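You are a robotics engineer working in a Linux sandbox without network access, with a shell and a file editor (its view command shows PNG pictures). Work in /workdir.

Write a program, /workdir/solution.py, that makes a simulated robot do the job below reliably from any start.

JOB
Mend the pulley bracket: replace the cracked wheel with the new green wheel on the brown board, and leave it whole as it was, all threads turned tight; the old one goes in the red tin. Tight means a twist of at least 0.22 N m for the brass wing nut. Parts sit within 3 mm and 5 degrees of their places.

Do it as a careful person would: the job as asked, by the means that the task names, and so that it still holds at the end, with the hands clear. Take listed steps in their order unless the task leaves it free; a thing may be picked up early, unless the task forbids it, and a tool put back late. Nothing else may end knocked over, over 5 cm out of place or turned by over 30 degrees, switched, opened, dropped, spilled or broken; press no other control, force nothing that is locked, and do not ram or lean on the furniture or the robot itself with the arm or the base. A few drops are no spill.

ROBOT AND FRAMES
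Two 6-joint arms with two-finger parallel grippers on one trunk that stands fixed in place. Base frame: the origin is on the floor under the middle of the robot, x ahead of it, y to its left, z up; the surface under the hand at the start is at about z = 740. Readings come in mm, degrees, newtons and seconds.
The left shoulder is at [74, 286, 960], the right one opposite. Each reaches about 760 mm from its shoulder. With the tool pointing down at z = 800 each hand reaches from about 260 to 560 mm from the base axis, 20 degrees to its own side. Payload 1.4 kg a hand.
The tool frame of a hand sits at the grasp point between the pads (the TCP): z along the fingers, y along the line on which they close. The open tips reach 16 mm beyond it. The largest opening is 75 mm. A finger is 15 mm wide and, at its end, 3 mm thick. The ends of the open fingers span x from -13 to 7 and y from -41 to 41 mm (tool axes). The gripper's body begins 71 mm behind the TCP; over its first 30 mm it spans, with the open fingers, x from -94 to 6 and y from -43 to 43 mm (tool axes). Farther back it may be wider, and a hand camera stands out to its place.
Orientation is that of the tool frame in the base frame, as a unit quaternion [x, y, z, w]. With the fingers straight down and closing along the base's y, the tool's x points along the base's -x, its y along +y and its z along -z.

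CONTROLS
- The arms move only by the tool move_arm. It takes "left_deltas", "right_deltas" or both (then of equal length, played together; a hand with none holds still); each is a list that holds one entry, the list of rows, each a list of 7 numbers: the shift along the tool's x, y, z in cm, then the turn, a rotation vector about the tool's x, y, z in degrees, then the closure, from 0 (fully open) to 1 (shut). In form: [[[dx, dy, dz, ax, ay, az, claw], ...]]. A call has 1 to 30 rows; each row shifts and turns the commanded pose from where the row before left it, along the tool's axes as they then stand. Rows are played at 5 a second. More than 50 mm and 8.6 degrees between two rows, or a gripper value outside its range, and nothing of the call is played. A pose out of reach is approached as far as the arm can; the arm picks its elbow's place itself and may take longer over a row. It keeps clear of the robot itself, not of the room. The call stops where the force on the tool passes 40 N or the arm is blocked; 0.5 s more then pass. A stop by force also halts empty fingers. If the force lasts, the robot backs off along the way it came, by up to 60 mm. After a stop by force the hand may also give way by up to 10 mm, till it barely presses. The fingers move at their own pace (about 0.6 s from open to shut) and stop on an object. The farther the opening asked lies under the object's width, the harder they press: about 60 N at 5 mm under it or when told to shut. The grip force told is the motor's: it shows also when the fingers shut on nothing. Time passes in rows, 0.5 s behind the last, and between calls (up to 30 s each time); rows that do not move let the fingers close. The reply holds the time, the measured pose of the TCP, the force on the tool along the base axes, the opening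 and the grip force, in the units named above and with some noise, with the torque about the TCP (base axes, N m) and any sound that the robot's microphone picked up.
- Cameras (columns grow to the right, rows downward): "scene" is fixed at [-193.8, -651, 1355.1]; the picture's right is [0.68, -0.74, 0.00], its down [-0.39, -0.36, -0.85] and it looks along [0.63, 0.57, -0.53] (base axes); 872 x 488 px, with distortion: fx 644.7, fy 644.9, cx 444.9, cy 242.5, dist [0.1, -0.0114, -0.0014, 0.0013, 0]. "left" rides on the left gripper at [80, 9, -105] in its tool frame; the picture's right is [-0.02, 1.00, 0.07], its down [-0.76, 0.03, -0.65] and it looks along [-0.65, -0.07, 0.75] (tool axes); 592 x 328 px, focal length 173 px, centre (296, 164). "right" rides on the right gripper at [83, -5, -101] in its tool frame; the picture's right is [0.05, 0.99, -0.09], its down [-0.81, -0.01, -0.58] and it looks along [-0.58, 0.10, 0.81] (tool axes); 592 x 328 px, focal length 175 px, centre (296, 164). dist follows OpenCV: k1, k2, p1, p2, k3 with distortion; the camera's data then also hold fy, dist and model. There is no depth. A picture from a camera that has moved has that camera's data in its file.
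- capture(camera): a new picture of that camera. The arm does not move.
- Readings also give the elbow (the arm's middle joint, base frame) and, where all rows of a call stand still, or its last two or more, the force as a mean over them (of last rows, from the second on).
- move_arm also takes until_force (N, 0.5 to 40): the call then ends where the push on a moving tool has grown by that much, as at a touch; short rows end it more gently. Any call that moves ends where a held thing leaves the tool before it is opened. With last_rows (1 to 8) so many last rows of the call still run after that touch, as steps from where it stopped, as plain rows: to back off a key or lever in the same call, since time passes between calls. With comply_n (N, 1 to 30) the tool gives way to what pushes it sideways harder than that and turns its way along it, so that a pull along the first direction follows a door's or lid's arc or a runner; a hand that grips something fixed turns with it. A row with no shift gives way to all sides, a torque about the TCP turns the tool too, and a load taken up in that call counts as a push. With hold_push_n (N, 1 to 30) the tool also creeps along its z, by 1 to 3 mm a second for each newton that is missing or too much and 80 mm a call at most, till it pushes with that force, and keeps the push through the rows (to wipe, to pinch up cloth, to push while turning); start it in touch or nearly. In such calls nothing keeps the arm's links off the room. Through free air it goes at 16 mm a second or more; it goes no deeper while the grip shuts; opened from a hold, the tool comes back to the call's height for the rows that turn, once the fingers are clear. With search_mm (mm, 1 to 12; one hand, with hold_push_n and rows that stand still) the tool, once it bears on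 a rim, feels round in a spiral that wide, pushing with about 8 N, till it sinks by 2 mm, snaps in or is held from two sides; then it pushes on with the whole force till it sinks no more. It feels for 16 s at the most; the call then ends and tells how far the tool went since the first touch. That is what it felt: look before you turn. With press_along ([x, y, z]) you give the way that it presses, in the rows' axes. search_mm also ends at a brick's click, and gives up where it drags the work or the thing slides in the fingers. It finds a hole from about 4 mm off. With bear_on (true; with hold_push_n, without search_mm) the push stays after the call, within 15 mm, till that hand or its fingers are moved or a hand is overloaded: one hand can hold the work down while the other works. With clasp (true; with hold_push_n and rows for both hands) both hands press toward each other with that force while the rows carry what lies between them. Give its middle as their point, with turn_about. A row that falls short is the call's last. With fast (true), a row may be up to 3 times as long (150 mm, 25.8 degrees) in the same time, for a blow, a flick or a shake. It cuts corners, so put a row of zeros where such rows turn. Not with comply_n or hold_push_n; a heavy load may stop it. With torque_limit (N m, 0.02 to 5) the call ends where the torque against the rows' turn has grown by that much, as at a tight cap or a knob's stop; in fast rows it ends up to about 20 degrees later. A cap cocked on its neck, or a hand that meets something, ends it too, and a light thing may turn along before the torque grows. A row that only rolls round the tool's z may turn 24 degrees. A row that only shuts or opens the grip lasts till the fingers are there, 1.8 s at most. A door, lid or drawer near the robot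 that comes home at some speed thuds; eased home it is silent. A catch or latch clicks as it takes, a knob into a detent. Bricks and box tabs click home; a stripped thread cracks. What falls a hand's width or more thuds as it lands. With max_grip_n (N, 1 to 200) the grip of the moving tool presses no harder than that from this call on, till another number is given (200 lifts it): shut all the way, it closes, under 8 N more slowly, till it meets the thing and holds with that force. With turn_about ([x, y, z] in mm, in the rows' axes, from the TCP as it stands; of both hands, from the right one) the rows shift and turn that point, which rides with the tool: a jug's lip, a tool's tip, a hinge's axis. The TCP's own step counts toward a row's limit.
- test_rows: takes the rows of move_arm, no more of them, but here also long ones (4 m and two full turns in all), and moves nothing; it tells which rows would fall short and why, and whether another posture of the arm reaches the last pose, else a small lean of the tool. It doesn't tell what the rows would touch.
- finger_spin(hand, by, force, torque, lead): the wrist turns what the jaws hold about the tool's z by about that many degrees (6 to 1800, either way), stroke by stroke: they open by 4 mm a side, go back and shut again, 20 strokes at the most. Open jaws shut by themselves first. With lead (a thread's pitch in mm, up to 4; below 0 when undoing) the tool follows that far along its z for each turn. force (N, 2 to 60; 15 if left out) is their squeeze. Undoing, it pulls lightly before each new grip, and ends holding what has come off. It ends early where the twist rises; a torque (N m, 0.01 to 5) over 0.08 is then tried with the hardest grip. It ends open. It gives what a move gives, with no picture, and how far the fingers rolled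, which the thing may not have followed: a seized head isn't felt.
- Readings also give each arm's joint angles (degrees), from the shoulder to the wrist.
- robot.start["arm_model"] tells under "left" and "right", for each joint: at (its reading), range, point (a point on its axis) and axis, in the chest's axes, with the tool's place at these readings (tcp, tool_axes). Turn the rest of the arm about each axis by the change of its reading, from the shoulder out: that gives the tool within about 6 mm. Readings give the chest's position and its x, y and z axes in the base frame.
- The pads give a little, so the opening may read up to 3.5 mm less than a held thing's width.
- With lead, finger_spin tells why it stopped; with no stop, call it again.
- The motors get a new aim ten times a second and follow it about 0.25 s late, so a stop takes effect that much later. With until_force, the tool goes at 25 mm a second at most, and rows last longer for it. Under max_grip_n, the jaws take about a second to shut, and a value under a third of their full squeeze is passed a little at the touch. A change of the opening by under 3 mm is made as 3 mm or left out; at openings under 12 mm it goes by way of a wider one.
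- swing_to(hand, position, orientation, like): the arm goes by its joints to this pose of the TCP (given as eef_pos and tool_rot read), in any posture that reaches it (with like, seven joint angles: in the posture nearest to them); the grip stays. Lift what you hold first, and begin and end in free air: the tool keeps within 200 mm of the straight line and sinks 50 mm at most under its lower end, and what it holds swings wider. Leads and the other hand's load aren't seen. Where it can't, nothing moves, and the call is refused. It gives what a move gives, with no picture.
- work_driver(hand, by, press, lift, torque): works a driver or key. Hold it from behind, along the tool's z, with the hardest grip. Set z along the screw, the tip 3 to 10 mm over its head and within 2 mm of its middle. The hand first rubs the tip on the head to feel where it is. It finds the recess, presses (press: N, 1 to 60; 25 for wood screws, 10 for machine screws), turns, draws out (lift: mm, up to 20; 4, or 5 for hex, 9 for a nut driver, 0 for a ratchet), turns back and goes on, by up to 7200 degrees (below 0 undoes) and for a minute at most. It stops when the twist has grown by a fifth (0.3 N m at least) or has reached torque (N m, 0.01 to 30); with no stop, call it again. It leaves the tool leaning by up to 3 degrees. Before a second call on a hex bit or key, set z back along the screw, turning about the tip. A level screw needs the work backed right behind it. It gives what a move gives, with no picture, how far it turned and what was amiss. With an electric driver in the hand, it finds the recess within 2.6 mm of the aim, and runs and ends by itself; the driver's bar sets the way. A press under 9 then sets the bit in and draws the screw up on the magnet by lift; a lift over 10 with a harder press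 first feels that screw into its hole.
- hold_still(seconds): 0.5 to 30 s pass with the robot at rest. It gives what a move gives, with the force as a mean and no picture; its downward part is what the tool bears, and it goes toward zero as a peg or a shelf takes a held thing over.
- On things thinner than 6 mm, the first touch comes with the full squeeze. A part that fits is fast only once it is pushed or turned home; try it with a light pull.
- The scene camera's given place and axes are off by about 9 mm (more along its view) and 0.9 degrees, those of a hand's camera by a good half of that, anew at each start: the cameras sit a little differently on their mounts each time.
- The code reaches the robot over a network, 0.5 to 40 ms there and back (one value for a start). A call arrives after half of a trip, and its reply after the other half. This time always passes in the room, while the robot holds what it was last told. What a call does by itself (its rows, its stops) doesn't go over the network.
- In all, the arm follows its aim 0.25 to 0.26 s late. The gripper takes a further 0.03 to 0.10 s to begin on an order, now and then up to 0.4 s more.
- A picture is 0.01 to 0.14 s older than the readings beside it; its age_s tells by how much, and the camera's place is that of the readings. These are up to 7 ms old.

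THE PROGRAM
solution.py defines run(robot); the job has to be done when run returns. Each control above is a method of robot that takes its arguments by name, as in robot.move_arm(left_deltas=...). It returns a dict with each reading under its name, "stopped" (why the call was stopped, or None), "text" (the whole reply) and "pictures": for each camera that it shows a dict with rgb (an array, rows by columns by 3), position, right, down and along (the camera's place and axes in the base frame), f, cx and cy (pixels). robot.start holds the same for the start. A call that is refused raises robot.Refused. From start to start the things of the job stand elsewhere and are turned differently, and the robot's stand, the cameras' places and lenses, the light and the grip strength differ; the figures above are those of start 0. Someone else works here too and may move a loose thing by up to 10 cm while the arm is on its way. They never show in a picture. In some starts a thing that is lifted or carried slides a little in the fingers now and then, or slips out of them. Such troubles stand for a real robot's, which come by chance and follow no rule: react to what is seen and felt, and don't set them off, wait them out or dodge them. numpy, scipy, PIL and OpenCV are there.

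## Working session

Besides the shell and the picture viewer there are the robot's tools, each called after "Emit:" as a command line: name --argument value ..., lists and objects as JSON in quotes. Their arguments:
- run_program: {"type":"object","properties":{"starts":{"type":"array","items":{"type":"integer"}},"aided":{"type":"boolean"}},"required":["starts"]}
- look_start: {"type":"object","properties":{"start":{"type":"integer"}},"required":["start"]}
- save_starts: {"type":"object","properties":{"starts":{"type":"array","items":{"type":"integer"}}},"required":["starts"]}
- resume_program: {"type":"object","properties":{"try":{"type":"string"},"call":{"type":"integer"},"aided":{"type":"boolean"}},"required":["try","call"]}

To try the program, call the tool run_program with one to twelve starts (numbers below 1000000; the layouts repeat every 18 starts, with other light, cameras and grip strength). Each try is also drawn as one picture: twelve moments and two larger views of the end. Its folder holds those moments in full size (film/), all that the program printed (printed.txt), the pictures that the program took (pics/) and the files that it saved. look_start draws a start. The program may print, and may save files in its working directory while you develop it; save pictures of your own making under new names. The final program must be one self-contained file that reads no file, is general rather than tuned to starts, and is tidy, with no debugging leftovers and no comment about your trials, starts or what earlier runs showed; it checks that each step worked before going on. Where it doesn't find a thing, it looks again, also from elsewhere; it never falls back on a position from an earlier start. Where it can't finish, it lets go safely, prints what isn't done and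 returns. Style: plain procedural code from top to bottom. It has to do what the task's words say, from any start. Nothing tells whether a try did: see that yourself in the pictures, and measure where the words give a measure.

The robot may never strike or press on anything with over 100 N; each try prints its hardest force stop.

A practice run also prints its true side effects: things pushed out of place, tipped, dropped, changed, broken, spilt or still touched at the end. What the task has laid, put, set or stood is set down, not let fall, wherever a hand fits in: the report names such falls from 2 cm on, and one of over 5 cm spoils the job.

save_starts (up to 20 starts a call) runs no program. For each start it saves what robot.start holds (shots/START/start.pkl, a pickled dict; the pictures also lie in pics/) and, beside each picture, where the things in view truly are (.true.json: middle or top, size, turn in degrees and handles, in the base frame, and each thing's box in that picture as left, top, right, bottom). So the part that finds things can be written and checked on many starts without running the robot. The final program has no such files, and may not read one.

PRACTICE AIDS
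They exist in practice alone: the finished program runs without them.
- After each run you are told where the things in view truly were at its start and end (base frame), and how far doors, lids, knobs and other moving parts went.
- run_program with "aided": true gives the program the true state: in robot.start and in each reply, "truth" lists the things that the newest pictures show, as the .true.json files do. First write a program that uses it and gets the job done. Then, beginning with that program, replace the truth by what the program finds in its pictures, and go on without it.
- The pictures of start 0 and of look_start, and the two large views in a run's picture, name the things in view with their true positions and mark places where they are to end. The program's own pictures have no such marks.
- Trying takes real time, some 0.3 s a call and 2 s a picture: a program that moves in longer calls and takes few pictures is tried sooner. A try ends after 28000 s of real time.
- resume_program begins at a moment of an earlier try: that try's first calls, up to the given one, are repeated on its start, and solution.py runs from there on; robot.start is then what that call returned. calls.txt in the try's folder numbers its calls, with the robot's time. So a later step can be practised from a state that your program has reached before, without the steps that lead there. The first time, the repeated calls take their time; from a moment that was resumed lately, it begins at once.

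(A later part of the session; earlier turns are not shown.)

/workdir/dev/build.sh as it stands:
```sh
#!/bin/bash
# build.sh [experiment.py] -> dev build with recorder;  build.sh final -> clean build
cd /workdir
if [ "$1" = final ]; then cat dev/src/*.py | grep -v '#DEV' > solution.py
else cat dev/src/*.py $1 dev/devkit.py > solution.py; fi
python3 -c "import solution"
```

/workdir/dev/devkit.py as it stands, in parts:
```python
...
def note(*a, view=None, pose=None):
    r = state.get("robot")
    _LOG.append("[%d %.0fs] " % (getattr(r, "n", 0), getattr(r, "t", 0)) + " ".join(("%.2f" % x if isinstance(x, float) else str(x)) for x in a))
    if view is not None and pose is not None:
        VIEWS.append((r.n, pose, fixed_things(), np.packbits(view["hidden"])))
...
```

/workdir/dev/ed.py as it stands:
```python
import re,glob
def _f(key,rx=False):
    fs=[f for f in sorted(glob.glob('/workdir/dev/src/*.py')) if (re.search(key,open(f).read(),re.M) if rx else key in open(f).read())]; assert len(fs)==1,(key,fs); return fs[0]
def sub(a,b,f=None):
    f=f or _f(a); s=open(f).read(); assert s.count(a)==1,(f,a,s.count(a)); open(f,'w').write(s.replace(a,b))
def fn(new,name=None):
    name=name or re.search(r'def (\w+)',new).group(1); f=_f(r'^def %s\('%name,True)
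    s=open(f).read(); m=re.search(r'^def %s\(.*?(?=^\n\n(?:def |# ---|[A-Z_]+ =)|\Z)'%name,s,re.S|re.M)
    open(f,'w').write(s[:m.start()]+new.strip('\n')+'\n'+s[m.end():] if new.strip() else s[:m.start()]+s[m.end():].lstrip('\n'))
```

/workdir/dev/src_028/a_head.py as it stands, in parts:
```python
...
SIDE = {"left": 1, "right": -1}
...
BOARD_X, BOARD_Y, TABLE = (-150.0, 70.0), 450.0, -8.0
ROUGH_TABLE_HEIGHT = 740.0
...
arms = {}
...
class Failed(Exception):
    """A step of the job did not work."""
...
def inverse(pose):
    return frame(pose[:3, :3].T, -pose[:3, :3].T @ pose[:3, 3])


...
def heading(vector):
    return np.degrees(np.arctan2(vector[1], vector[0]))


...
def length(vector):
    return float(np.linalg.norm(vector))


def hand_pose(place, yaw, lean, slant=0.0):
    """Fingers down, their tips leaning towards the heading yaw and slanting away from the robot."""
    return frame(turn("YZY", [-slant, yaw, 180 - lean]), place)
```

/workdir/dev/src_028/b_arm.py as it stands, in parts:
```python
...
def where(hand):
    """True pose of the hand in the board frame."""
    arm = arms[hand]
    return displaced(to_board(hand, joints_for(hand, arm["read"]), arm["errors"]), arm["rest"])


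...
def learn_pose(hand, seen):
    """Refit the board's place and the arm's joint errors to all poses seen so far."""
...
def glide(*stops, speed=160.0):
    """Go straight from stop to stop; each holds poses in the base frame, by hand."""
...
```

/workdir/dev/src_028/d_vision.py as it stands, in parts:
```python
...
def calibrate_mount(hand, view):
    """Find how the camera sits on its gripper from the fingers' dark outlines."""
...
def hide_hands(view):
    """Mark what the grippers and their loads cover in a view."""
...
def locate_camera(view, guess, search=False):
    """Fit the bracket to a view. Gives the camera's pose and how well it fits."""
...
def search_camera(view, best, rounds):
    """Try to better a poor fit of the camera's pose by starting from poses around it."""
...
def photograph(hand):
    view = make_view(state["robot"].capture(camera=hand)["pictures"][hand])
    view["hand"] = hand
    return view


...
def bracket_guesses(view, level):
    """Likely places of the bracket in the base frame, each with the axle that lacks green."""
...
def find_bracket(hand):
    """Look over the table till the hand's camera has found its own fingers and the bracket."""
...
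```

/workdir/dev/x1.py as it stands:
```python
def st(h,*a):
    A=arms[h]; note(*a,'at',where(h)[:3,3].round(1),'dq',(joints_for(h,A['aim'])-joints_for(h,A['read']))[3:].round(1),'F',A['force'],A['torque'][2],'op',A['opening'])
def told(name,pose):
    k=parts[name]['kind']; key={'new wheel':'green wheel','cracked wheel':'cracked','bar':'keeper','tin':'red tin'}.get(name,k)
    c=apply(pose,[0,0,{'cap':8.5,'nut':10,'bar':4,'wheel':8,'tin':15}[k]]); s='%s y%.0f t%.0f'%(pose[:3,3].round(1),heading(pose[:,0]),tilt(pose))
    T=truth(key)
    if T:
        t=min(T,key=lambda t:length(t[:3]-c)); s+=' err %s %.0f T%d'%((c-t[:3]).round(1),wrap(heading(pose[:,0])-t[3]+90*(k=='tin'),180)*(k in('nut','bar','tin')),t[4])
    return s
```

```bash
cd /workdir && grep -n "def find_bracket" -A 28 dev/src/*.py | cut -d- -f3- ; grep -n "#DEV" dev/src/*.py | cut -c1-170
```

```text
dev/src/d_vision.py:355:def find_bracket(hand):
    """Look over the table till the hand's camera has found its own fingers and the bracket."""
    arm, side = arms[hand], SIDE[hand]
    for x, y, z, yaw in ((380, 180, 940, 0), (400, 130, 960, -10), (350, 260, 920, -10)):
        glide({hand: hand_pose((x, side * y, z), side * yaw, 18)})
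        view = photograph(hand)
        arm["mount"], fingers = calibrate_mount(hand, view)
        view["pose"] = arm["read"] @ arm["mount"]
        fits = []
        for guess in bracket_guesses(view, ROUGH_TABLE_HEIGHT - TABLE):
            arm["errors"] = np.r_[guess, np.zeros(6)]
            view["pose"] = where(hand) @ arm["mount"]
            hide_hands(view)
            fits.append(search_camera(view, locate_camera(view, view["pose"], search=True), 20))
            if fits[-1][1] > 0.87:
                break
        pose, share, count = max(fits, key=merit, default=(None, 0, 0))
        note("find", hand, fingers, [(round(float(f[1]), 2), int(f[2])) for f in fits], view=view, pose=pose)  #DEV
        if fingers > 0.7 and share > 0.82 and count > 250:
            board = arm["read"] @ arm["mount"] @ inverse(pose)
            arm["errors"][:4] = [*board[:3, 3], heading(board[:, 0])]
            learn_pose(hand, pose @ inverse(arm["mount"]))
            return
    raise Failed("the bracket was not found")
dev/src/b_arm.py:238:        note("  push", *["%s %.1f>%.1f F%.1f" % (h[0], poses[h][2, 3], where(h)[2, 3], arms[h]["force"][2] - resting[h]) for h in going])  #DEV
dev/src/d_vision.py:323:    note("look", hand, "%.2f %d" % (share, count), difference(pose @ inverse(arm["mount"]), where(hand)), view=view, pose=pose)  #DEV
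dev/src/d_vision.py:372:        note("find", hand, fingers, [(round(float(f[1]), 2), int(f[2])) for f in fits], view=view, pose=pose)  #DEV
dev/src/e_parts.py:55:    note("see", name, "%.2f %d" % (share, count), told(name, pose))  #DEV
dev/src/e_parts.py:163:    state["dbg"] = len(fits), fits  #DEV
dev/src/e_parts.py:194:    note("examine", name, place.round(), "%.2f %d" % (share, count), told(name, pose) if count else "")  #DEV
dev/src/e_parts.py:216:            note("patch", name, place.round(), off)  #DEV
dev/src/e_parts.py:233:    note("load", arm["load"], "%.2f %d %.2f" % (kept[1], kept[2], slid[1]), difference(slid[0], kept[0]).round(1), told(arm["load"], kept[0]))  #DE
dev/src/e_parts.py:242:    note("seat", name, "%.2f" % share, difference(pose, seat).round(1), told(name, pose))  #DEV
dev/src/e_parts.py:260:    note("nut", "%.2f" % share, told(name, pose), parts[name]["pose"][2, 3], heading(parts[name]["pose"][:, 0]))  #DEV
dev/src/f_handle.py:59:    note("choose", hand, name, len(rooms), [(round(float(r), 1), int(heading(p[:, 1]) - 90), int(np.degrees(np.arcsin(-p[2, 0])))) for r, p in sort
dev/src/f_handle.py:137:        note("grip", name, arms[hand]["opening"], "%.2f" % share, told(name, pose), (pose[:3, 3] - seen[:3, 3]).round(1))  #DEV
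dev/src/f_handle.py:214:    note("lay", name, told(name, pose_of(name)))  #DEV
dev/src/f_handle.py:222:        note("lay rolled", told(name, pose_of(name)))  #DEV
dev/src/f_handle.py:260:    note("DRAG", name, told(name, parts[name]["pose"]))  #DEV
dev/src/f_handle.py:301:        note("thread", name, dx, dy, np.round(heights, 1), told(name, pose_of(name)))  #DEV
dev/src/g_job.py:25:    st(hand, "hold", force)  #DEV
dev/src/g_job.py:41:        st(hand, "pull", rise, truth("line br"))  #DEV
dev/src/g_job.py:65:        st(hand, "  cap", told(name, pose_of(name)))  #DEV
dev/src/g_job.py:71:    note("capped", share, told(name, pose))  #DEV
dev/src/g_job.py:93:    note("fork", slant)  #DEV
dev/src/g_job.py:188:    st(hand, "gripped", wings, first, truth("nut"))  #DEV
dev/src/g_job.py:193:        st(hand, "  tighten", angles[index], [t[3] for t in truth("nut")])  #DEV
dev/src/g_job.py:324:    note("greens", np.array(greens).tolist())  #DEV
dev/src/g_job.py:357:    note("examine again", "%.2f" % share, told("bar", pose), told("bar", pose_of("bar")))  #DEV
dev/src/g_job.py:409:        note("!!TROUBLE", trouble)  #DEV
dev/src/g_job.py:417:        note("=====", title)  #DEV
dev/src/g_job.py:428:        checkpoint()  #DEV
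```

```bash
cd /workdir && python3 - <<'E'
import sys; sys.path.insert(0,'/workdir/dev')
from ed import *
fn('''def find_bracket(hand):
    """Look over the table till the hand's camera has found its own fingers and the bracket.

    A merely fair fit, as in a blurred or dim picture, counts once another view bears it out."""
    arm, side, fair = arms[hand], SIDE[hand], []
    for x, y, z, yaw in ((380, 180, 940, 0), (400, 130, 960, -10), (350, 260, 920, -10)):
        glide({hand: hand_pose((x, side * y, z), side * yaw, 18)})
        view = photograph(hand)
        arm["mount"], fingers = calibrate_mount(hand, view)
        view["pose"] = arm["read"] @ arm["mount"]
        fits = []
        for guess in fair + bracket_guesses(view, ROUGH_TABLE_HEIGHT - TABLE):
            arm["errors"] = np.r_[guess, np.zeros(6)]
            view["pose"] = where(hand) @ arm["mount"]
            hide_hands(view)
            fits.append(search_camera(view, locate_camera(view, view["pose"], search=True), 20))
            if fits[-1][1] > 0.87:
                break
        pose, share, count = max(fits, key=merit, default=(None, 0, 0))
        note("find", hand, fingers, [(round(float(f[1]), 2), int(f[2])) for f in fits], view=view, pose=pose)  #DEV
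        if fingers > 0.7 and share > 0.62 and count > 250:
            board = arm["read"] @ arm["mount"] @ inverse(pose)
            place = np.r_[board[:3, 3], heading(board[:, 0])]
            note("place", place.round(1))  #DEV
            if share > 0.82 or any(length(place - other) < 20 for other in fair):
                arm.update(errors=np.r_[place, np.zeros(6)], sightings=[])
                learn_pose(hand, pose @ inverse(arm["mount"]))
                return
            fair.append(place)
    raise Failed("the bracket was not found")
''')
E
dev/build.sh dev/x1.py
```

```text
(no output)
```

Emit:
run_program --starts '[1017,1003,2092,2029,2026,2008,2052,2034,2062,2033,2091,2012]' --aided true

```text
start 1017: the program ran to its end; ended at 874 s after 633 calls; force stops 0; side effects: none; picture: runs/038_start1017/film.png
truly, at the start (base frame, mm): green wheel middle [464.0, 154.0, 762.0], turned -90.0 degrees; green wheel middle [464.0, 88.0, 762.0], turned -90.0 degrees; green wheel middle [538.0, -216.0, 754.0], turned -116.0 degrees; green wheel middle [463.0, -44.0, 762.0], turned -90.0 degrees; keeper bar middle [463.0, 55.0, 775.0], turned -90.0 degrees; brass wing nut middle [464.0, 210.0, 789.0], turned -90.0 degrees; thread cap middle [464.0, 210.0, 812.0], turned -90.0 degrees; brass wing nut middle [463.0, -100.0, 789.0], turned -90.0 degrees; thread cap middle [463.0, -100.0, 812.0], turned -90.0 degrees; cracked wheel middle [463.0, 22.0, 762.0], turned -90.0 degrees; red tin top [426.0, 403.0, 752.0], turned 14.0 degrees; hall door lever middle [240.0, -703.0, 1020.0], turned to -0.0 degrees (shut 0.0, open 40.0); red tin middle [426.0, 403.0, 763.0], turned 14.0 degrees; hall door middle [-49.0, -701.0, 999.0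], turned to 0.0 degrees (shut 0.0, open 100.0)
truly, at the end (base frame, mm): green wheel middle [464.0, 154.0, 762.0], turned -90.0 degrees; green wheel middle [464.0, 88.0, 762.0], turned -90.0 degrees; green wheel middle [464.0, 22.0, 762.0], turned -78.0 degrees; green wheel middle [463.0, -44.0, 762.0], turned -90.0 degrees; keeper bar middle [465.0, 55.0, 775.0], turned -90.0 degrees; brass wing nut middle [465.0, 210.0, 789.0], turned 168.0 degrees; thread cap middle [465.0, 210.0, 812.0], turned -102.0 degrees; brass wing nut middle [463.0, -100.0, 789.0], turned 26.0 degrees; thread cap middle [463.0, -100.0, 812.0], turned -65.0 degrees; cracked wheel middle [427.0, 404.0, 760.0], turned -16.0 degrees; red tin top [427.0, 403.0, 752.0], turned 14.0 degrees; red tin middle [427.0, 403.0, 763.0], turned 14.0 degrees; washing line bracket middle [464.0, 55.0, 783.0], turned -90.0 degrees; brown board middle [424.0, 55.0, 747.0], turned -90.0 degrees; pulley bracket leaflet middle [655.0, 83.0, 872.0], turned -89.0 degrees
truly, parts that move: hall door lever turns from 0 (shut) to 40 (open) degrees: -0 at the start, -0 to -0 on the way, -0 at the end; hall door turns from 0 (shut) to 100 (open) degrees: 0 at the start, 0 to 0 on the way, 0 at the end

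start 1003: the program ran to its end; ended at 837 s after 587 calls; force stops 0; side effects: none; picture: runs/038_start1003/film.png
truly, at the start (base frame, mm): green wheel middle [519.0, 25.0, 772.0], turned -102.0 degrees; green wheel middle [505.0, -39.0, 772.0], turned -102.0 degrees; green wheel middle [426.0, -414.0, 766.0], turned 28.0 degrees; green wheel middle [477.0, -168.0, 772.0], turned -102.0 degrees; keeper bar middle [498.0, -71.0, 785.0], turned -102.0 degrees; brass wing nut middle [531.0, 80.0, 799.0], turned -102.0 degrees; thread cap middle [531.0, 80.0, 822.0], turned -102.0 degrees; brass wing nut middle [465.0, -223.0, 799.0], turned -102.0 degrees; thread cap middle [465.0, -223.0, 822.0], turned -102.0 degrees; cracked wheel middle [491.0, -104.0, 772.0], turned -102.0 degrees; red tin top [538.0, 250.0, 762.0], turned 2.0 degrees; brown board middle [459.0, -63.0, 757.0], turned -102.0 degrees; washing line bracket middle [498.0, -71.0, 793.0], turned -102.0 degrees; pulley bracket leaflet middle [672.0, -141.0, 882.0], turned -103.0 degrees; red tin middle [538.0, 250.0, 773.0], turned 2.0 degrees
truly, at the end (base frame, mm): green wheel middle [519.0, 26.0, 772.0], turned -102.0 degrees; green wheel middle [504.0, -39.0, 772.0], turned -102.0 degrees; green wheel middle [490.0, -103.0, 772.0], turned 70.0 degrees; green wheel middle [476.0, -168.0, 772.0], turned -102.0 degrees; keeper bar middle [498.0, -70.0, 785.0], turned -102.0 degrees; brass wing nut middle [531.0, 80.0, 799.0], turned 156.0 degrees; thread cap middle [531.0, 80.0, 822.0], turned -115.0 degrees; brass wing nut middle [464.0, -222.0, 799.0], turned 7.0 degrees; thread cap middle [464.0, -222.0, 822.0], turned -59.0 degrees; cracked wheel middle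 [537.0, 249.0, 770.0], turned -91.0 degrees; red tin top [538.0, 250.0, 762.0], turned 2.0 degrees; red tin middle [538.0, 250.0, 773.0], turned 2.0 degrees; washing line bracket middle [497.0, -71.0, 793.0], turned -102.0 degrees; brown board middle [459.0, -63.0, 757.0], turned -102.0 degrees; pulley bracket leaflet middle [672.0, -141.0, 882.0], turned -103.0 degrees
truly, parts that move: hall door lever turns from 0 (shut) to 40 (open) degrees: -0 at the start, -0 to -0 on the way, -0 at the end

start 2092: the program ran to its end; ended at 759 s after 553 calls; force stops 0; side effects: none; picture: runs/038_start2092/film.png
truly, at the start (base frame, mm): green wheel middle [536.0, 59.0, 770.0], turned -90.0 degrees; green wheel middle [536.0, -7.0, 770.0], turned -90.0 degrees; green wheel middle [473.0, -303.0, 764.0], turned -73.0 degrees; green wheel middle [536.0, -139.0, 770.0], turned -90.0 degrees; keeper bar middle [536.0, -40.0, 783.0], turned -90.0 degrees; brass wing nut middle [536.0, 115.0, 797.0], turned -90.0 degrees; thread cap middle [536.0, 115.0, 820.0], turned -90.0 degrees; brass wing nut middle [537.0, -195.0, 797.0], turned -90.0 degrees; thread cap middle [537.0, -195.0, 820.0], turned -90.0 degrees; cracked wheel middle [536.0, -73.0, 770.0], turned -90.0 degrees; red tin top [502.0, 318.0, 760.0], turned -158.0 degrees; washing line bracket middle [536.0, -40.0, 791.0], turned -90.0 degrees; brown board middle [496.0, -40.0, 755.0], turned -90.0 degrees; red tin middle [502.0, 318.0, 771.0], turned -158.0 degrees; hall door middle [31.0, -800.0, 1007.0], turned to 0.0 degrees (shut 0.0, open 100.0)
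truly, at the end (base frame, mm): green wheel middle [536.0, 59.0, 770.0], turned -90.0 degrees; green wheel middle [536.0, -7.0, 770.0], turned -90.0 degrees; green wheel middle [536.0, -72.0, 770.0], turned -45.0 degrees; green wheel middle [537.0, -139.0, 770.0], turned -90.0 degrees; keeper bar middle [537.0, -39.0, 783.0], turned -90.0 degrees; brass wing nut middle [535.0, 115.0, 797.0], turned 160.0 degrees; thread cap middle [535.0, 115.0, 820.0], turned -110.0 degrees; brass wing nut middle [537.0, -195.0, 797.0], turned 15.0 degrees; thread cap middle [537.0, -195.0, 820.0], turned -78.0 degrees; cracked wheel middle [500.0, 318.0, 768.0], turned -75.0 degrees; red tin top [502.0, 317.0, 760.0], turned -158.0 degrees; red tin middle [502.0, 317.0, 771.0], turned -158.0 degrees; washing line bracket middle [536.0, -40.0, 791.0], turned -90.0 degrees; brown board middle [496.0, -40.0, 755.0], turned -90.0 degrees; pulley bracket leaflet middle [740.0, -60.0, 880.0], turned -92.0 degrees
truly, parts that move: hall door turns from 0 (shut) to 100 (open) degrees: 0 at the start, 0 to 0 on the way, 0 at the end

start 2029: the program ran to its end; ended at 742 s after 550 calls; force stops 0; side effects: none; picture: runs/038_start2029/film.png
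truly, at the start (base frame, mm): green wheel middle [519.0, 25.0, 772.0], turned -102.0 degrees; green wheel middle [505.0, -39.0, 772.0], turned -102.0 degrees; green wheel middle [426.0, -414.0, 766.0], turned 28.0 degrees; green wheel middle [477.0, -168.0, 772.0], turned -102.0 degrees; keeper bar middle [498.0, -71.0, 785.0], turned -102.0 degrees; brass wing nut middle [531.0, 80.0, 799.0], turned -102.0 degrees; thread cap middle [531.0, 80.0, 822.0], turned -102.0 degrees; brass wing nut middle [465.0, -223.0, 799.0], turned -102.0 degrees; thread cap middle [465.0, -223.0, 822.0], turned -102.0 degrees; cracked wheel middle [491.0, -104.0, 772.0], turned -102.0 degrees; red tin top [538.0, 250.0, 762.0], turned 2.0 degrees; hall door lever middle [121.0, -766.0, 1030.0], turned to -0.0 degrees (shut 0.0, open 40.0); red tin middle [538.0, 250.0, 773.0], turned 2.0 degrees
truly, at the end (base frame, mm): green wheel middle [519.0, 25.0, 772.0], turned -102.0 degrees; green wheel middle [505.0, -39.0, 772.0], turned -102.0 degrees; green wheel middle [491.0, -104.0, 772.0], turned 72.0 degrees; green wheel middle [476.0, -168.0, 772.0], turned -102.0 degrees; keeper bar middle [498.0, -71.0, 785.0], turned -102.0 degrees; brass wing nut middle [531.0, 80.0, 799.0], turned -22.0 degrees; thread cap middle [531.0, 80.0, 822.0], turned -112.0 degrees; brass wing nut middle [464.0, -223.0, 799.0], turned 8.0 degrees; thread cap middle [464.0, -223.0, 822.0], turned -80.0 degrees; cracked wheel middle [536.0, 251.0, 770.0], turned -91.0 degrees; red tin top [538.0, 249.0, 762.0], turned 2.0 degrees; red tin middle [538.0, 249.0, 773.0], turned 2.0 degrees; washing line bracket middle [498.0, -72.0, 793.0], turned -102.0 degrees; brown board middle [459.0, -63.0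, 757.0], turned -102.0 degrees; pulley bracket leaflet middle [672.0, -141.0, 882.0], turned -103.0 degrees
truly, parts that move: hall door lever turns from 0 (shut) to 40 (open) degrees: -0 at the start, -0 to -0 on the way, -0 at the end

start 2026: the program ran to its end; ended at 773 s after 563 calls; force stops 0; side effects: none; picture: runs/038_start2026/film.png
truly, at the start (base frame, mm): green wheel middle [451.0, 174.0, 757.0], turned -76.0 degrees; green wheel middle [468.0, 110.0, 757.0], turned -76.0 degrees; green wheel middle [547.0, -268.0, 751.0], turned -103.0 degrees; green wheel middle [500.0, -18.0, 757.0], turned -76.0 degrees; keeper bar middle [476.0, 78.0, 771.0], turned -76.0 degrees; brass wing nut middle [438.0, 228.0, 785.0], turned -76.0 degrees; thread cap middle [438.0, 228.0, 808.0], turned -76.0 degrees; brass wing nut middle [514.0, -72.0, 785.0], turned -76.0 degrees; thread cap middle [514.0, -72.0, 808.0], turned -76.0 degrees; cracked wheel middle [484.0, 46.0, 757.0], turned -76.0 degrees; red tin top [353.0, 405.0, 747.0], turned -35.0 degrees; washing line bracket middle [476.0, 78.0, 778.0], turned -76.0 degrees; red tin middle [353.0, 405.0, 758.0], turned -35.0 degrees; brown board middle [437.0, 68.0, 742.0], turned -76.0 degrees; hall door lever middle [450.0, -712.0, 1016.0], turned to -0.0 degrees (shut 0.0, open 40.0); hall door middle [170.0, -783.0, 994.0], turned to 0.0 degrees (shut 0.0, open 100.0)
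truly, at the end (base frame, mm): green wheel middle [451.0, 173.0, 757.0], turned -76.0 degrees; green wheel middle [467.0, 109.0, 757.0], turned -76.0 degrees; green wheel middle [483.0, 45.0, 757.0], turned -67.0 degrees; green wheel middle [499.0, -19.0, 757.0], turned -76.0 degrees; keeper bar middle [476.0, 77.0, 771.0], turned -76.0 degrees; brass wing nut middle [437.0, 228.0, 785.0], turned 168.0 degrees; thread cap middle [437.0, 228.0, 808.0], turned -98.0 degrees; brass wing nut middle [513.0, -73.0, 785.0], turned 25.0 degrees; thread cap middle [513.0, -73.0, 808.0], turned -63.0 degrees; cracked wheel middle [350.0, 403.0, 755.0], turned 1.0 degrees; red tin middle [353.0, 405.0, 758.0], turned -35.0 degrees; washing line bracket middle [475.0, 78.0, 778.0], turned -76.0 degrees; brown board middle [437.0, 68.0, 742.0], turned -76.0 degrees; pulley bracket leaflet middle [667.0, 101.0, 868.0], turned -78.0 degrees
truly, parts that move: hall door lever turns from 0 (shut) to 40 (open) degrees: -0 at the start, -0 to -0 on the way, -0 at the end; hall door turns from 0 (shut) to 100 (open) degrees: 0 at the start, 0 to 0 on the way, 0 at the end

start 2008: the program ran to its end; ended at 764 s after 536 calls; force stops 0; side effects: none; picture: runs/038_start2008/film.png
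truly, at the start (base frame, mm): green wheel middle [451.0, 174.0, 757.0], turned -76.0 degrees; green wheel middle [468.0, 110.0, 757.0], turned -76.0 degrees; green wheel middle [547.0, -268.0, 751.0], turned -103.0 degrees; green wheel middle [500.0, -18.0, 757.0], turned -76.0 degrees; keeper bar middle [476.0, 78.0, 771.0], turned -76.0 degrees; brass wing nut middle [438.0, 228.0, 785.0], turned -76.0 degrees; thread cap middle [438.0, 228.0, 808.0], turned -76.0 degrees; brass wing nut middle [514.0, -72.0, 785.0], turned -76.0 degrees; thread cap middle [514.0, -72.0, 808.0], turned -76.0 degrees; cracked wheel middle [484.0, 46.0, 757.0], turned -76.0 degrees; red tin top [353.0, 405.0, 747.0], turned -35.0 degrees; washing line bracket middle [476.0, 78.0, 778.0], turned -76.0 degrees; brown board middle [437.0, 68.0, 742.0], turned -76.0 degrees; red tin middle [353.0, 405.0, 758.0], turned -35.0 degrees; pulley bracket leaflet middle [667.0, 101.0, 868.0], turned -78.0 degrees
truly, at the end (base frame, mm): green wheel middle [451.0, 174.0, 757.0], turned -76.0 degrees; green wheel middle [467.0, 110.0, 757.0], turned -76.0 degrees; green wheel middle [484.0, 46.0, 757.0], turned -67.0 degrees; green wheel middle [500.0, -18.0, 757.0], turned -76.0 degrees; keeper bar middle [476.0, 78.0, 771.0], turned -75.0 degrees; brass wing nut middle [437.0, 228.0, 785.0], turned 168.0 degrees; thread cap middle [437.0, 228.0, 808.0], turned -101.0 degrees; brass wing nut middle [514.0, -72.0, 785.0], turned 26.0 degrees; thread cap middle [514.0, -72.0, 808.0], turned -62.0 degrees; cracked wheel middle [352.0, 405.0, 755.0], turned 0.0 degrees; red tin top [353.0, 405.0, 747.0], turned -35.0 degrees; red tin middle [353.0, 405.0, 758.0], turned -35.0 degrees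; washing line bracket middle [476.0, 78.0, 778.0], turned -76.0 degrees; brown board middle [437.0, 68.0, 742.0], turned -76.0 degrees; pulley bracket leaflet middle [667.0, 101.0, 868.0], turned -78.0 degrees
truly, parts that move: hall door lever turns from 0 (shut) to 40 (open) degrees: -0 at the start, -0 to -0 on the way, -0 at the end

start 2052: the program ran to its end; ended at 808 s after 619 calls; force stops 0; side effects: none; picture: runs/038_start2052/film.png
truly, at the start (base frame, mm): green wheel middle [496.0, -67.0, 762.0], turned -96.0 degrees; green wheel middle [490.0, -133.0, 762.0], turned -96.0 degrees; green wheel middle [503.0, -438.0, 756.0], turned -116.0 degrees; green wheel middle [477.0, -264.0, 762.0], turned -96.0 degrees; keeper bar middle [487.0, -165.0, 775.0], turned -96.0 degrees; brass wing nut middle [502.0, -11.0, 789.0], turned -96.0 degrees; thread cap middle [502.0, -11.0, 812.0], turned -96.0 degrees; brass wing nut middle [471.0, -320.0, 789.0], turned -96.0 degrees; thread cap middle [471.0, -320.0, 812.0], turned -96.0 degrees; cracked wheel middle [483.0, -198.0, 762.0], turned -96.0 degrees; red tin top [483.0, 184.0, 752.0], turned 38.0 degrees; brown board middle [447.0, -161.0, 747.0], turned -96.0 degrees; red tin middle [483.0, 184.0, 763.0], turned 38.0 degrees; washing line bracket middle [487.0, -165.0, 783.0], turned -96.0 degrees; pulley bracket leaflet middle [692.0, -174.0, 872.0], turned -100.0 degrees
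truly, at the end (base frame, mm): green wheel middle [497.0, -67.0, 762.0], turned -96.0 degrees; green wheel middle [490.0, -132.0, 762.0], turned -96.0 degrees; green wheel middle [483.0, -198.0, 762.0], turned -87.0 degrees; green wheel middle [476.0, -264.0, 762.0], turned -96.0 degrees; keeper bar middle [487.0, -165.0, 775.0], turned -96.0 degrees; brass wing nut middle [502.0, -11.0, 789.0], turned 142.0 degrees; thread cap middle [502.0, -11.0, 812.0], turned -126.0 degrees; brass wing nut middle [471.0, -319.0, 789.0], turned 0.0 degrees; thread cap middle [471.0, -319.0, 812.0], turned -91.0 degrees; cracked wheel middle [483.0, 183.0, 760.0], turned -67.0 degrees; red tin middle [484.0, 184.0, 763.0], turned 38.0 degrees; washing line bracket middle [487.0, -165.0, 783.0], turned -96.0 degrees; brown board middle [447.0, -161.0, 747.0], turned -96.0 degrees; pulley bracket leaflet middle [692.0, -174.0, 872.0], turned -100.0 degrees

start 2034: the program ran to its end; ended at 745 s after 552 calls; force stops 0; side effects: none; picture: runs/038_start2034/film.png
truly, at the start (base frame, mm): green wheel middle [496.0, -67.0, 762.0], turned -96.0 degrees; green wheel middle [490.0, -133.0, 762.0], turned -96.0 degrees; green wheel middle [503.0, -438.0, 756.0], turned -116.0 degrees; green wheel middle [477.0, -264.0, 762.0], turned -96.0 degrees; keeper bar middle [487.0, -165.0, 775.0], turned -96.0 degrees; brass wing nut middle [502.0, -11.0, 789.0], turned -96.0 degrees; thread cap middle [502.0, -11.0, 812.0], turned -96.0 degrees; brass wing nut middle [471.0, -320.0, 789.0], turned -96.0 degrees; thread cap middle [471.0, -320.0, 812.0], turned -96.0 degrees; cracked wheel middle [483.0, -198.0, 762.0], turned -96.0 degrees; washing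 line bracket middle [487.0, -165.0, 783.0], turned -96.0 degrees; red tin middle [483.0, 184.0, 763.0], turned 38.0 degrees; brown board middle [447.0, -161.0, 747.0], turned -96.0 degrees
truly, at the end (base frame, mm): green wheel middle [497.0, -66.0, 762.0], turned -96.0 degrees; green wheel middle [490.0, -132.0, 762.0], turned -96.0 degrees; green wheel middle [484.0, -197.0, 762.0], turned -87.0 degrees; green wheel middle [476.0, -263.0, 762.0], turned -96.0 degrees; keeper bar middle [488.0, -164.0, 775.0], turned -96.0 degrees; brass wing nut middle [503.0, -11.0, 789.0], turned 143.0 degrees; thread cap middle [503.0, -11.0, 812.0], turned -125.0 degrees; brass wing nut middle [471.0, -319.0, 789.0], turned -1.0 degrees; thread cap middle [471.0, -319.0, 812.0], turned -94.0 degrees; red tin middle [484.0, 184.0, 763.0], turned 38.0 degrees; washing line bracket middle [487.0, -165.0, 783.0], turned -96.0 degrees; brown board middle [447.0, -161.0, 747.0], turned -96.0 degrees; pulley bracket leaflet middle [692.0, -174.0, 872.0], turned -100.0 degrees

start 2062: the program ran to its end; ended at 749 s after 557 calls; force stops 0; side effects: none; picture: runs/038_start2062/film.png
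truly, at the start (base frame, mm): green wheel middle [451.0, 174.0, 757.0], turned -76.0 degrees; green wheel middle [468.0, 110.0, 757.0], turned -76.0 degrees; green wheel middle [547.0, -268.0, 751.0], turned -103.0 degrees; green wheel middle [500.0, -18.0, 757.0], turned -76.0 degrees; keeper bar middle [476.0, 78.0, 771.0], turned -76.0 degrees; brass wing nut middle [438.0, 228.0, 785.0], turned -76.0 degrees; thread cap middle [438.0, 228.0, 808.0], turned -76.0 degrees; brass wing nut middle [514.0, -72.0, 785.0], turned -76.0 degrees; thread cap middle [514.0, -72.0, 808.0], turned -76.0 degrees; cracked wheel middle [484.0, 46.0, 757.0], turned -76.0 degrees; red tin top [353.0, 405.0, 747.0], turned -35.0 degrees; washing line bracket middle [476.0, 78.0, 778.0], turned -76.0 degrees; brown board middle [437.0, 68.0, 742.0], turned -76.0 degrees; red tin middle [353.0, 405.0, 758.0], turned -35.0 degrees; hall door lever middle [450.0, -712.0, 1016.0], turned to -0.0 degrees (shut 0.0, open 40.0); pulley bracket leaflet middle [667.0, 101.0, 868.0], turned -78.0 degrees
truly, at the end (base frame, mm): green wheel middle [451.0, 174.0, 757.0], turned -76.0 degrees; green wheel middle [467.0, 110.0, 757.0], turned -76.0 degrees; green wheel middle [484.0, 46.0, 757.0], turned -67.0 degrees; green wheel middle [500.0, -18.0, 757.0], turned -76.0 degrees; keeper bar middle [477.0, 78.0, 771.0], turned -76.0 degrees; brass wing nut middle [437.0, 228.0, 785.0], turned 168.0 degrees; thread cap middle [437.0, 228.0, 808.0], turned -84.0 degrees; brass wing nut middle [514.0, -72.0, 785.0], turned 27.0 degrees; thread cap middle [514.0, -72.0, 808.0], turned -44.0 degrees; cracked wheel middle [355.0, 406.0, 755.0], turned 0.0 degrees; red tin middle [353.0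, 405.0, 758.0], turned -35.0 degrees; washing line bracket middle [476.0, 78.0, 778.0], turned -76.0 degrees; brown board middle [437.0, 68.0, 742.0], turned -76.0 degrees; pulley bracket leaflet middle [667.0, 101.0, 868.0], turned -78.0 degrees
truly, parts that move: hall door lever turns from 0 (shut) to 40 (open) degrees: -0 at the start, -0 to -0 on the way, -0 at the end; hall door turns from 0 (shut) to 100 (open) degrees: 0 at the start, 0 to 0 on the way, 0 at the end

start 2033: the program ran to its end; ended at 759 s after 541 calls; force stops 0; side effects: none; picture: runs/038_start2033/film.png
truly, at the start (base frame, mm): green wheel middle [489.0, 124.0, 752.0], turned -81.0 degrees; green wheel middle [499.0, 59.0, 752.0], turned -81.0 degrees; green wheel middle [543.0, -292.0, 746.0], turned 160.0 degrees; green wheel middle [520.0, -71.0, 752.0], turned -81.0 degrees; keeper bar middle [504.0, 26.0, 766.0], turned -81.0 degrees; brass wing nut middle [480.0, 179.0, 780.0], turned -81.0 degrees; thread cap middle [480.0, 179.0, 802.0], turned -81.0 degrees; brass wing nut middle [529.0, -127.0, 780.0], turned -81.0 degrees; thread cap middle [529.0, -127.0, 802.0], turned -81.0 degrees; cracked wheel middle [510.0, -6.0, 752.0], turned -81.0 degrees; red tin top [428.0, 369.0, 742.0], turned -61.0 degrees; red tin middle [428.0, 369.0, 753.0], turned -61.0 degrees; washing line bracket middle [504.0, 26.0, 773.0], turned -81.0 degrees; brown board middle [465.0, 20.0, 737.0], turned -81.0 degrees; hall door lever middle [406.0, -758.0, 1011.0], turned to -0.0 degrees (shut 0.0, open 40.0); pulley bracket leaflet middle [682.0, 76.0, 863.0], turned -82.0 degrees
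truly, at the end (base frame, mm): green wheel middle [489.0, 124.0, 752.0], turned -81.0 degrees; green wheel middle [499.0, 59.0, 752.0], turned -81.0 degrees; green wheel middle [509.0, -6.0, 752.0], turned -167.0 degrees; green wheel middle [519.0, -71.0, 752.0], turned -81.0 degrees; keeper bar middle [504.0, 26.0, 766.0], turned -81.0 degrees; brass wing nut middle [480.0, 180.0, 780.0], turned 165.0 degrees; thread cap middle [480.0, 180.0, 802.0], turned -127.0 degrees; brass wing nut middle [528.0, -127.0, 780.0], turned 24.0 degrees; thread cap middle [528.0, -127.0, 802.0], turned -69.0 degrees; cracked wheel middle [429.0, 370.0, 750.0], turned -17.0 degrees; red tin top [428.0, 369.0, 742.0], turned -61.0 degrees; red tin middle [428.0, 369.0, 753.0], turned -61.0 degrees; washing line bracket middle [504.0, 26.0, 773.0], turned -81.0 degrees; brown board middle [465.0, 20.0, 737.0], turned -81.0 degrees; pulley bracket leaflet middle [682.0, 76.0, 863.0], turned -82.0 degrees
truly, parts that move: hall door lever turns from 0 (shut) to 40 (open) degrees: -0 at the start, -0 to -0 on the way, -0 at the end; hall door turns from 0 (shut) to 100 (open) degrees: 0 at the start, 0 to 0 on the way, 0 at the end

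start 2091: the program ran to its end; ended at 713 s after 532 calls; force stops 0; side effects: none; picture: runs/038_start2091/film.png
truly, at the start (base frame, mm): green wheel middle [508.0, 112.0, 754.0], turned -92.0 degrees; green wheel middle [506.0, 46.0, 754.0], turned -92.0 degrees; green wheel middle [382.0, -280.0, 748.0], turned 59.0 degrees; green wheel middle [502.0, -86.0, 754.0], turned -92.0 degrees; keeper bar middle [505.0, 13.0, 767.0], turned -92.0 degrees; brass wing nut middle [510.0, 168.0, 781.0], turned -92.0 degrees; thread cap middle [510.0, 168.0, 804.0], turned -92.0 degrees; brass wing nut middle [500.0, -142.0, 781.0], turned -92.0 degrees; thread cap middle [500.0, -142.0, 804.0], turned -92.0 degrees; cracked wheel middle [504.0, -20.0, 754.0], turned -92.0 degrees; red tin top [470.0, 347.0, 744.0], turned 0.0 degrees; washing line bracket middle [505.0, 13.0, 775.0], turned -92.0 degrees; red tin middle [470.0, 347.0, 755.0], turned 0.0 degrees; brown board middle [465.0, 14.0, 739.0], turned -92.0 degrees; hall door middle [-26.0, -730.0, 991.0], turned to 0.0 degrees (shut 0.0, open 100.0)
truly, at the end (base frame, mm): green wheel middle [508.0, 112.0, 754.0], turned -92.0 degrees; green wheel middle [505.0, 46.0, 754.0], turned -92.0 degrees; green wheel middle [503.0, -20.0, 754.0], turned 89.0 degrees; green wheel middle [501.0, -86.0, 754.0], turned -92.0 degrees; keeper bar middle [504.0, 13.0, 767.0], turned -92.0 degrees; brass wing nut middle [509.0, 168.0, 781.0], turned 163.0 degrees; thread cap middle [509.0, 168.0, 804.0], turned -105.0 degrees; brass wing nut middle [499.0, -142.0, 781.0], turned 20.0 degrees; thread cap middle [499.0, -142.0, 804.0], turned -64.0 degrees; cracked wheel middle [470.0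, 346.0, 752.0], turned -23.0 degrees; red tin top [470.0, 347.0, 744.0], turned 0.0 degrees; red tin middle [470.0, 347.0, 755.0], turned 0.0 degrees; washing line bracket middle [504.0, 13.0, 775.0], turned -92.0 degrees; brown board middle [465.0, 14.0, 739.0], turned -92.0 degrees; pulley bracket leaflet middle [710.0, 22.0, 864.0], turned -92.0 degrees
truly, parts that move: hall door turns from 0 (shut) to 100 (open) degrees: 0 at the start, 0 to 0 on the way, 0 at the end

start 2012: the program ran to its end; ended at 750 s after 570 calls; force stops 0; side effects: none; picture: runs/038_start2012/film.png
truly, at the start (base frame, mm): green wheel middle [489.0, 66.0, 771.0], turned -99.0 degrees; green wheel middle [478.0, 1.0, 771.0], turned -99.0 degrees; green wheel middle [526.0, -367.0, 757.0], turned -95.0 degrees; green wheel middle [457.0, -129.0, 771.0], turned -99.0 degrees; keeper bar middle [473.0, -32.0, 785.0], turned -99.0 degrees; brass wing nut middle [498.0, 121.0, 799.0], turned -99.0 degrees; thread cap middle [498.0, 121.0, 821.0], turned -99.0 degrees; brass wing nut middle [448.0, -185.0, 799.0], turned -99.0 degrees; thread cap middle [448.0, -185.0, 821.0], turned -99.0 degrees; cracked wheel middle [467.0, -64.0, 771.0], turned -99.0 degrees; red tin top [508.0, 326.0, 761.0], turned -56.0 degrees; brown board middle [433.0, -25.0, 756.0], turned -99.0 degrees; red tin middle [508.0, 326.0, 772.0], turned -56.0 degrees; washing line bracket middle [473.0, -32.0, 792.0], turned -99.0 degrees; pulley bracket leaflet middle [679.0, -23.0, 882.0], turned -94.0 degrees
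truly, at the end (base frame, mm): green wheel middle [488.0, 66.0, 771.0], turned -99.0 degrees; green wheel middle [478.0, 1.0, 771.0], turned -99.0 degrees; green wheel middle [466.0, -64.0, 771.0], turned -61.0 degrees; green wheel middle [456.0, -129.0, 771.0], turned -99.0 degrees; keeper bar middle [473.0, -31.0, 785.0], turned -100.0 degrees; brass wing nut middle [498.0, 121.0, 799.0], turned 156.0 degrees; thread cap middle [498.0, 121.0, 821.0], turned -113.0 degrees; brass wing nut middle [447.0, -184.0, 799.0], turned 18.0 degrees; thread cap middle [447.0, -184.0, 821.0], turned -73.0 degrees; cracked wheel middle [508.0, 327.0, 769.0], turned -29.0 degrees; red tin top [508.0, 326.0, 761.0], turned -56.0 degrees; red tin middle [508.0, 326.0, 772.0], turned -56.0 degrees; washing line bracket middle [472.0, -31.0, 792.0], turned -99.0 degrees; brown board middle [433.0, -25.0, 756.0], turned -99.0 degrees; pulley bracket leaflet middle [679.0, -23.0, 882.0], turned -94.0 degrees
```

```bash
cd /workdir && cp dev/final_028.py solution.py
grep "cracked wheel" runs/038_start2034/log.txt | tail -2; grep "see tin" runs/038_start2034/log.txt | tail -1
cat > tmp/mg.py <<'E'
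import sys,glob,re,collections
for d in sorted(glob.glob('/workdir/runs/'+sys.argv[1])):
    L=open(d+'/log.txt').read().split('\n'); M=collections.defaultdict(list); T=[]
    for l in L:
        m=re.match(r'\[\d+ \d+s\] (look|see|seat|nut|examine|capped|grip) ?([a-z ]*?) ?(?:\d\d\.\d+ )?([01]\.\d\d)',l)
        if m: M[m[1]+(' '+m[2].split()[-1] if m[1] in('see','examine') else '')].append(float(m[3]))
        if 'TROUBLE' in l or 'thud' in l: T.append(l[:90])
    print(d[-4:],' '.join('%s %.2f'%(k.replace('examine','ex'),min(v)) for k,v in sorted(M.items())))
    F=[l.split('] ',1)[1] for l in L if '] find' in l or '] place' in l]
    if len(F)>4: print('     ',' | '.join(F))
    for t in T: print('     ',t)
E
python3 tmp/mg.py '038_*'
```

```text
[245 366s] lay cracked wheel [-38.1 346.4  17. ] y27 t0 err [ 0.3 -1.   0. ] -0 T0
[253 373s] see cracked wheel 0.83 99 [-39.4 346.3   4.4] y28 t0 err [-0.1 -1.   0.4] -0 T0
[254 373s] see tin 0.64 110 [-38.9 347.1   0. ] y43 t0 err [-1.6 -0.5  0. ] -0 T0
1003 capped 0.80 grip 0.57 look 0.66 nut 0.80 seat 0.96 see bar 0.87 see cap 0.00 see nut 0.72 see tin 0.59 see wheel 0.73
      find left 0.96 [(0.76, 652), (0.75, 659), (0.75, 665), (0.75, 660)] | place [492.6 -66.3 748.  -11.7] | find left 0.96 [(0.91, 801)] | place [487.6 -65.1 747.8 -11.9] | find right 0.95 [(0.8, 598), (0.78, 608), (0.79, 602), (0.55, 416)] | place [501.2 -66.7 760.5 -15. ] | find right 0.85 [(0.79, 627), (0.55, 376), (0.37, 223), (0.52, 373), (0.56, 361)] | place [496.7 -62.7 758.5 -14.1]
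      [515 766s] !!TROUBLE the right cap is no longer where it was
1017 capped 0.89 grip 0.36 look 0.65 nut 0.72 seat 0.96 see bar 0.93 see cap 0.57 see nut 0.65 see tin 0.69 see wheel 0.79
      find left 1.00 [(0.73, 694), (0.35, 261), (0.73, 702), (0.94, 904)] | place [455.6  63.3 737.1  -0.2] | find right 0.93 [(0.81, 652), (0.26, 154), (0.8, 654), (0.81, 588)] | place [463.9  51.1 740.8  -1.8] | find right 0.94 [(0.78, 529), (0.78, 523), (0.3, 136), (0.76, 528), (0.76, 451)] | place [460.9  51.6 741.2  -1.7]
2008 capped 0.85 grip 0.57 look 0.73 nut 0.71 seat 0.90 see bar 0.90 see cap 0.46 see nut 0.73 see tin 0.70 see wheel 0.85
2012 capped 0.96 grip 0.73 look 0.78 nut 0.76 seat 0.98 see bar 0.98 see cap 0.63 see nut 0.79 see tin 0.81 see wheel 0.18
      [249 360s] !!TROUBLE the new wheel is no longer where it was
2026 capped 0.97 grip 0.69 look 0.78 nut 0.72 seat 0.95 see bar 0.91 see cap 0.41 see nut 0.57 see tin 0.75 see wheel 0.88
2029 capped 0.98 grip 0.59 look 0.73 nut 0.72 seat 0.97 see bar 0.87 see cap 0.70 see nut 0.77 see tin 0.78 see wheel 0.89
2033 capped 0.80 grip 0.36 look 0.74 nut 0.69 seat 0.99 see bar 0.95 see cap 0.26 see nut 0.65 see tin 0.38 see wheel 0.87
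      [177 317s] !!TROUBLE a part slipped out of the fingers
2034 capped 1.00 grip 0.67 look 0.76 nut 0.65 seat 0.98 see bar 0.90 see cap 0.57 see nut 0.70 see tin 0.60 see wheel 0.83
2052 capped 0.84 grip 0.11 look 0.73 nut 0.61 seat 0.98 see bar 0.93 see cap 0.50 see nut 0.68 see tin 0.65 see wheel 0.82
2062 capped 0.80 grip 0.60 look 0.77 nut 0.71 seat 0.97 see bar 0.92 see cap 0.47 see nut 0.82 see tin 0.73 see wheel 0.94
2091 capped 0.92 grip 0.70 look 0.87 nut 0.82 seat 0.99 see bar 0.93 see cap 0.75 see nut 0.88 see tin 0.60 see wheel 0.91
2092 capped 0.89 grip 0.59 look 0.71 nut 0.68 seat 0.92 see bar 0.91 see cap 0.14 see nut 0.68 see tin 0.68 see wheel 0.75
      [250 370s] !!TROUBLE a part slipped out of the fingers
```

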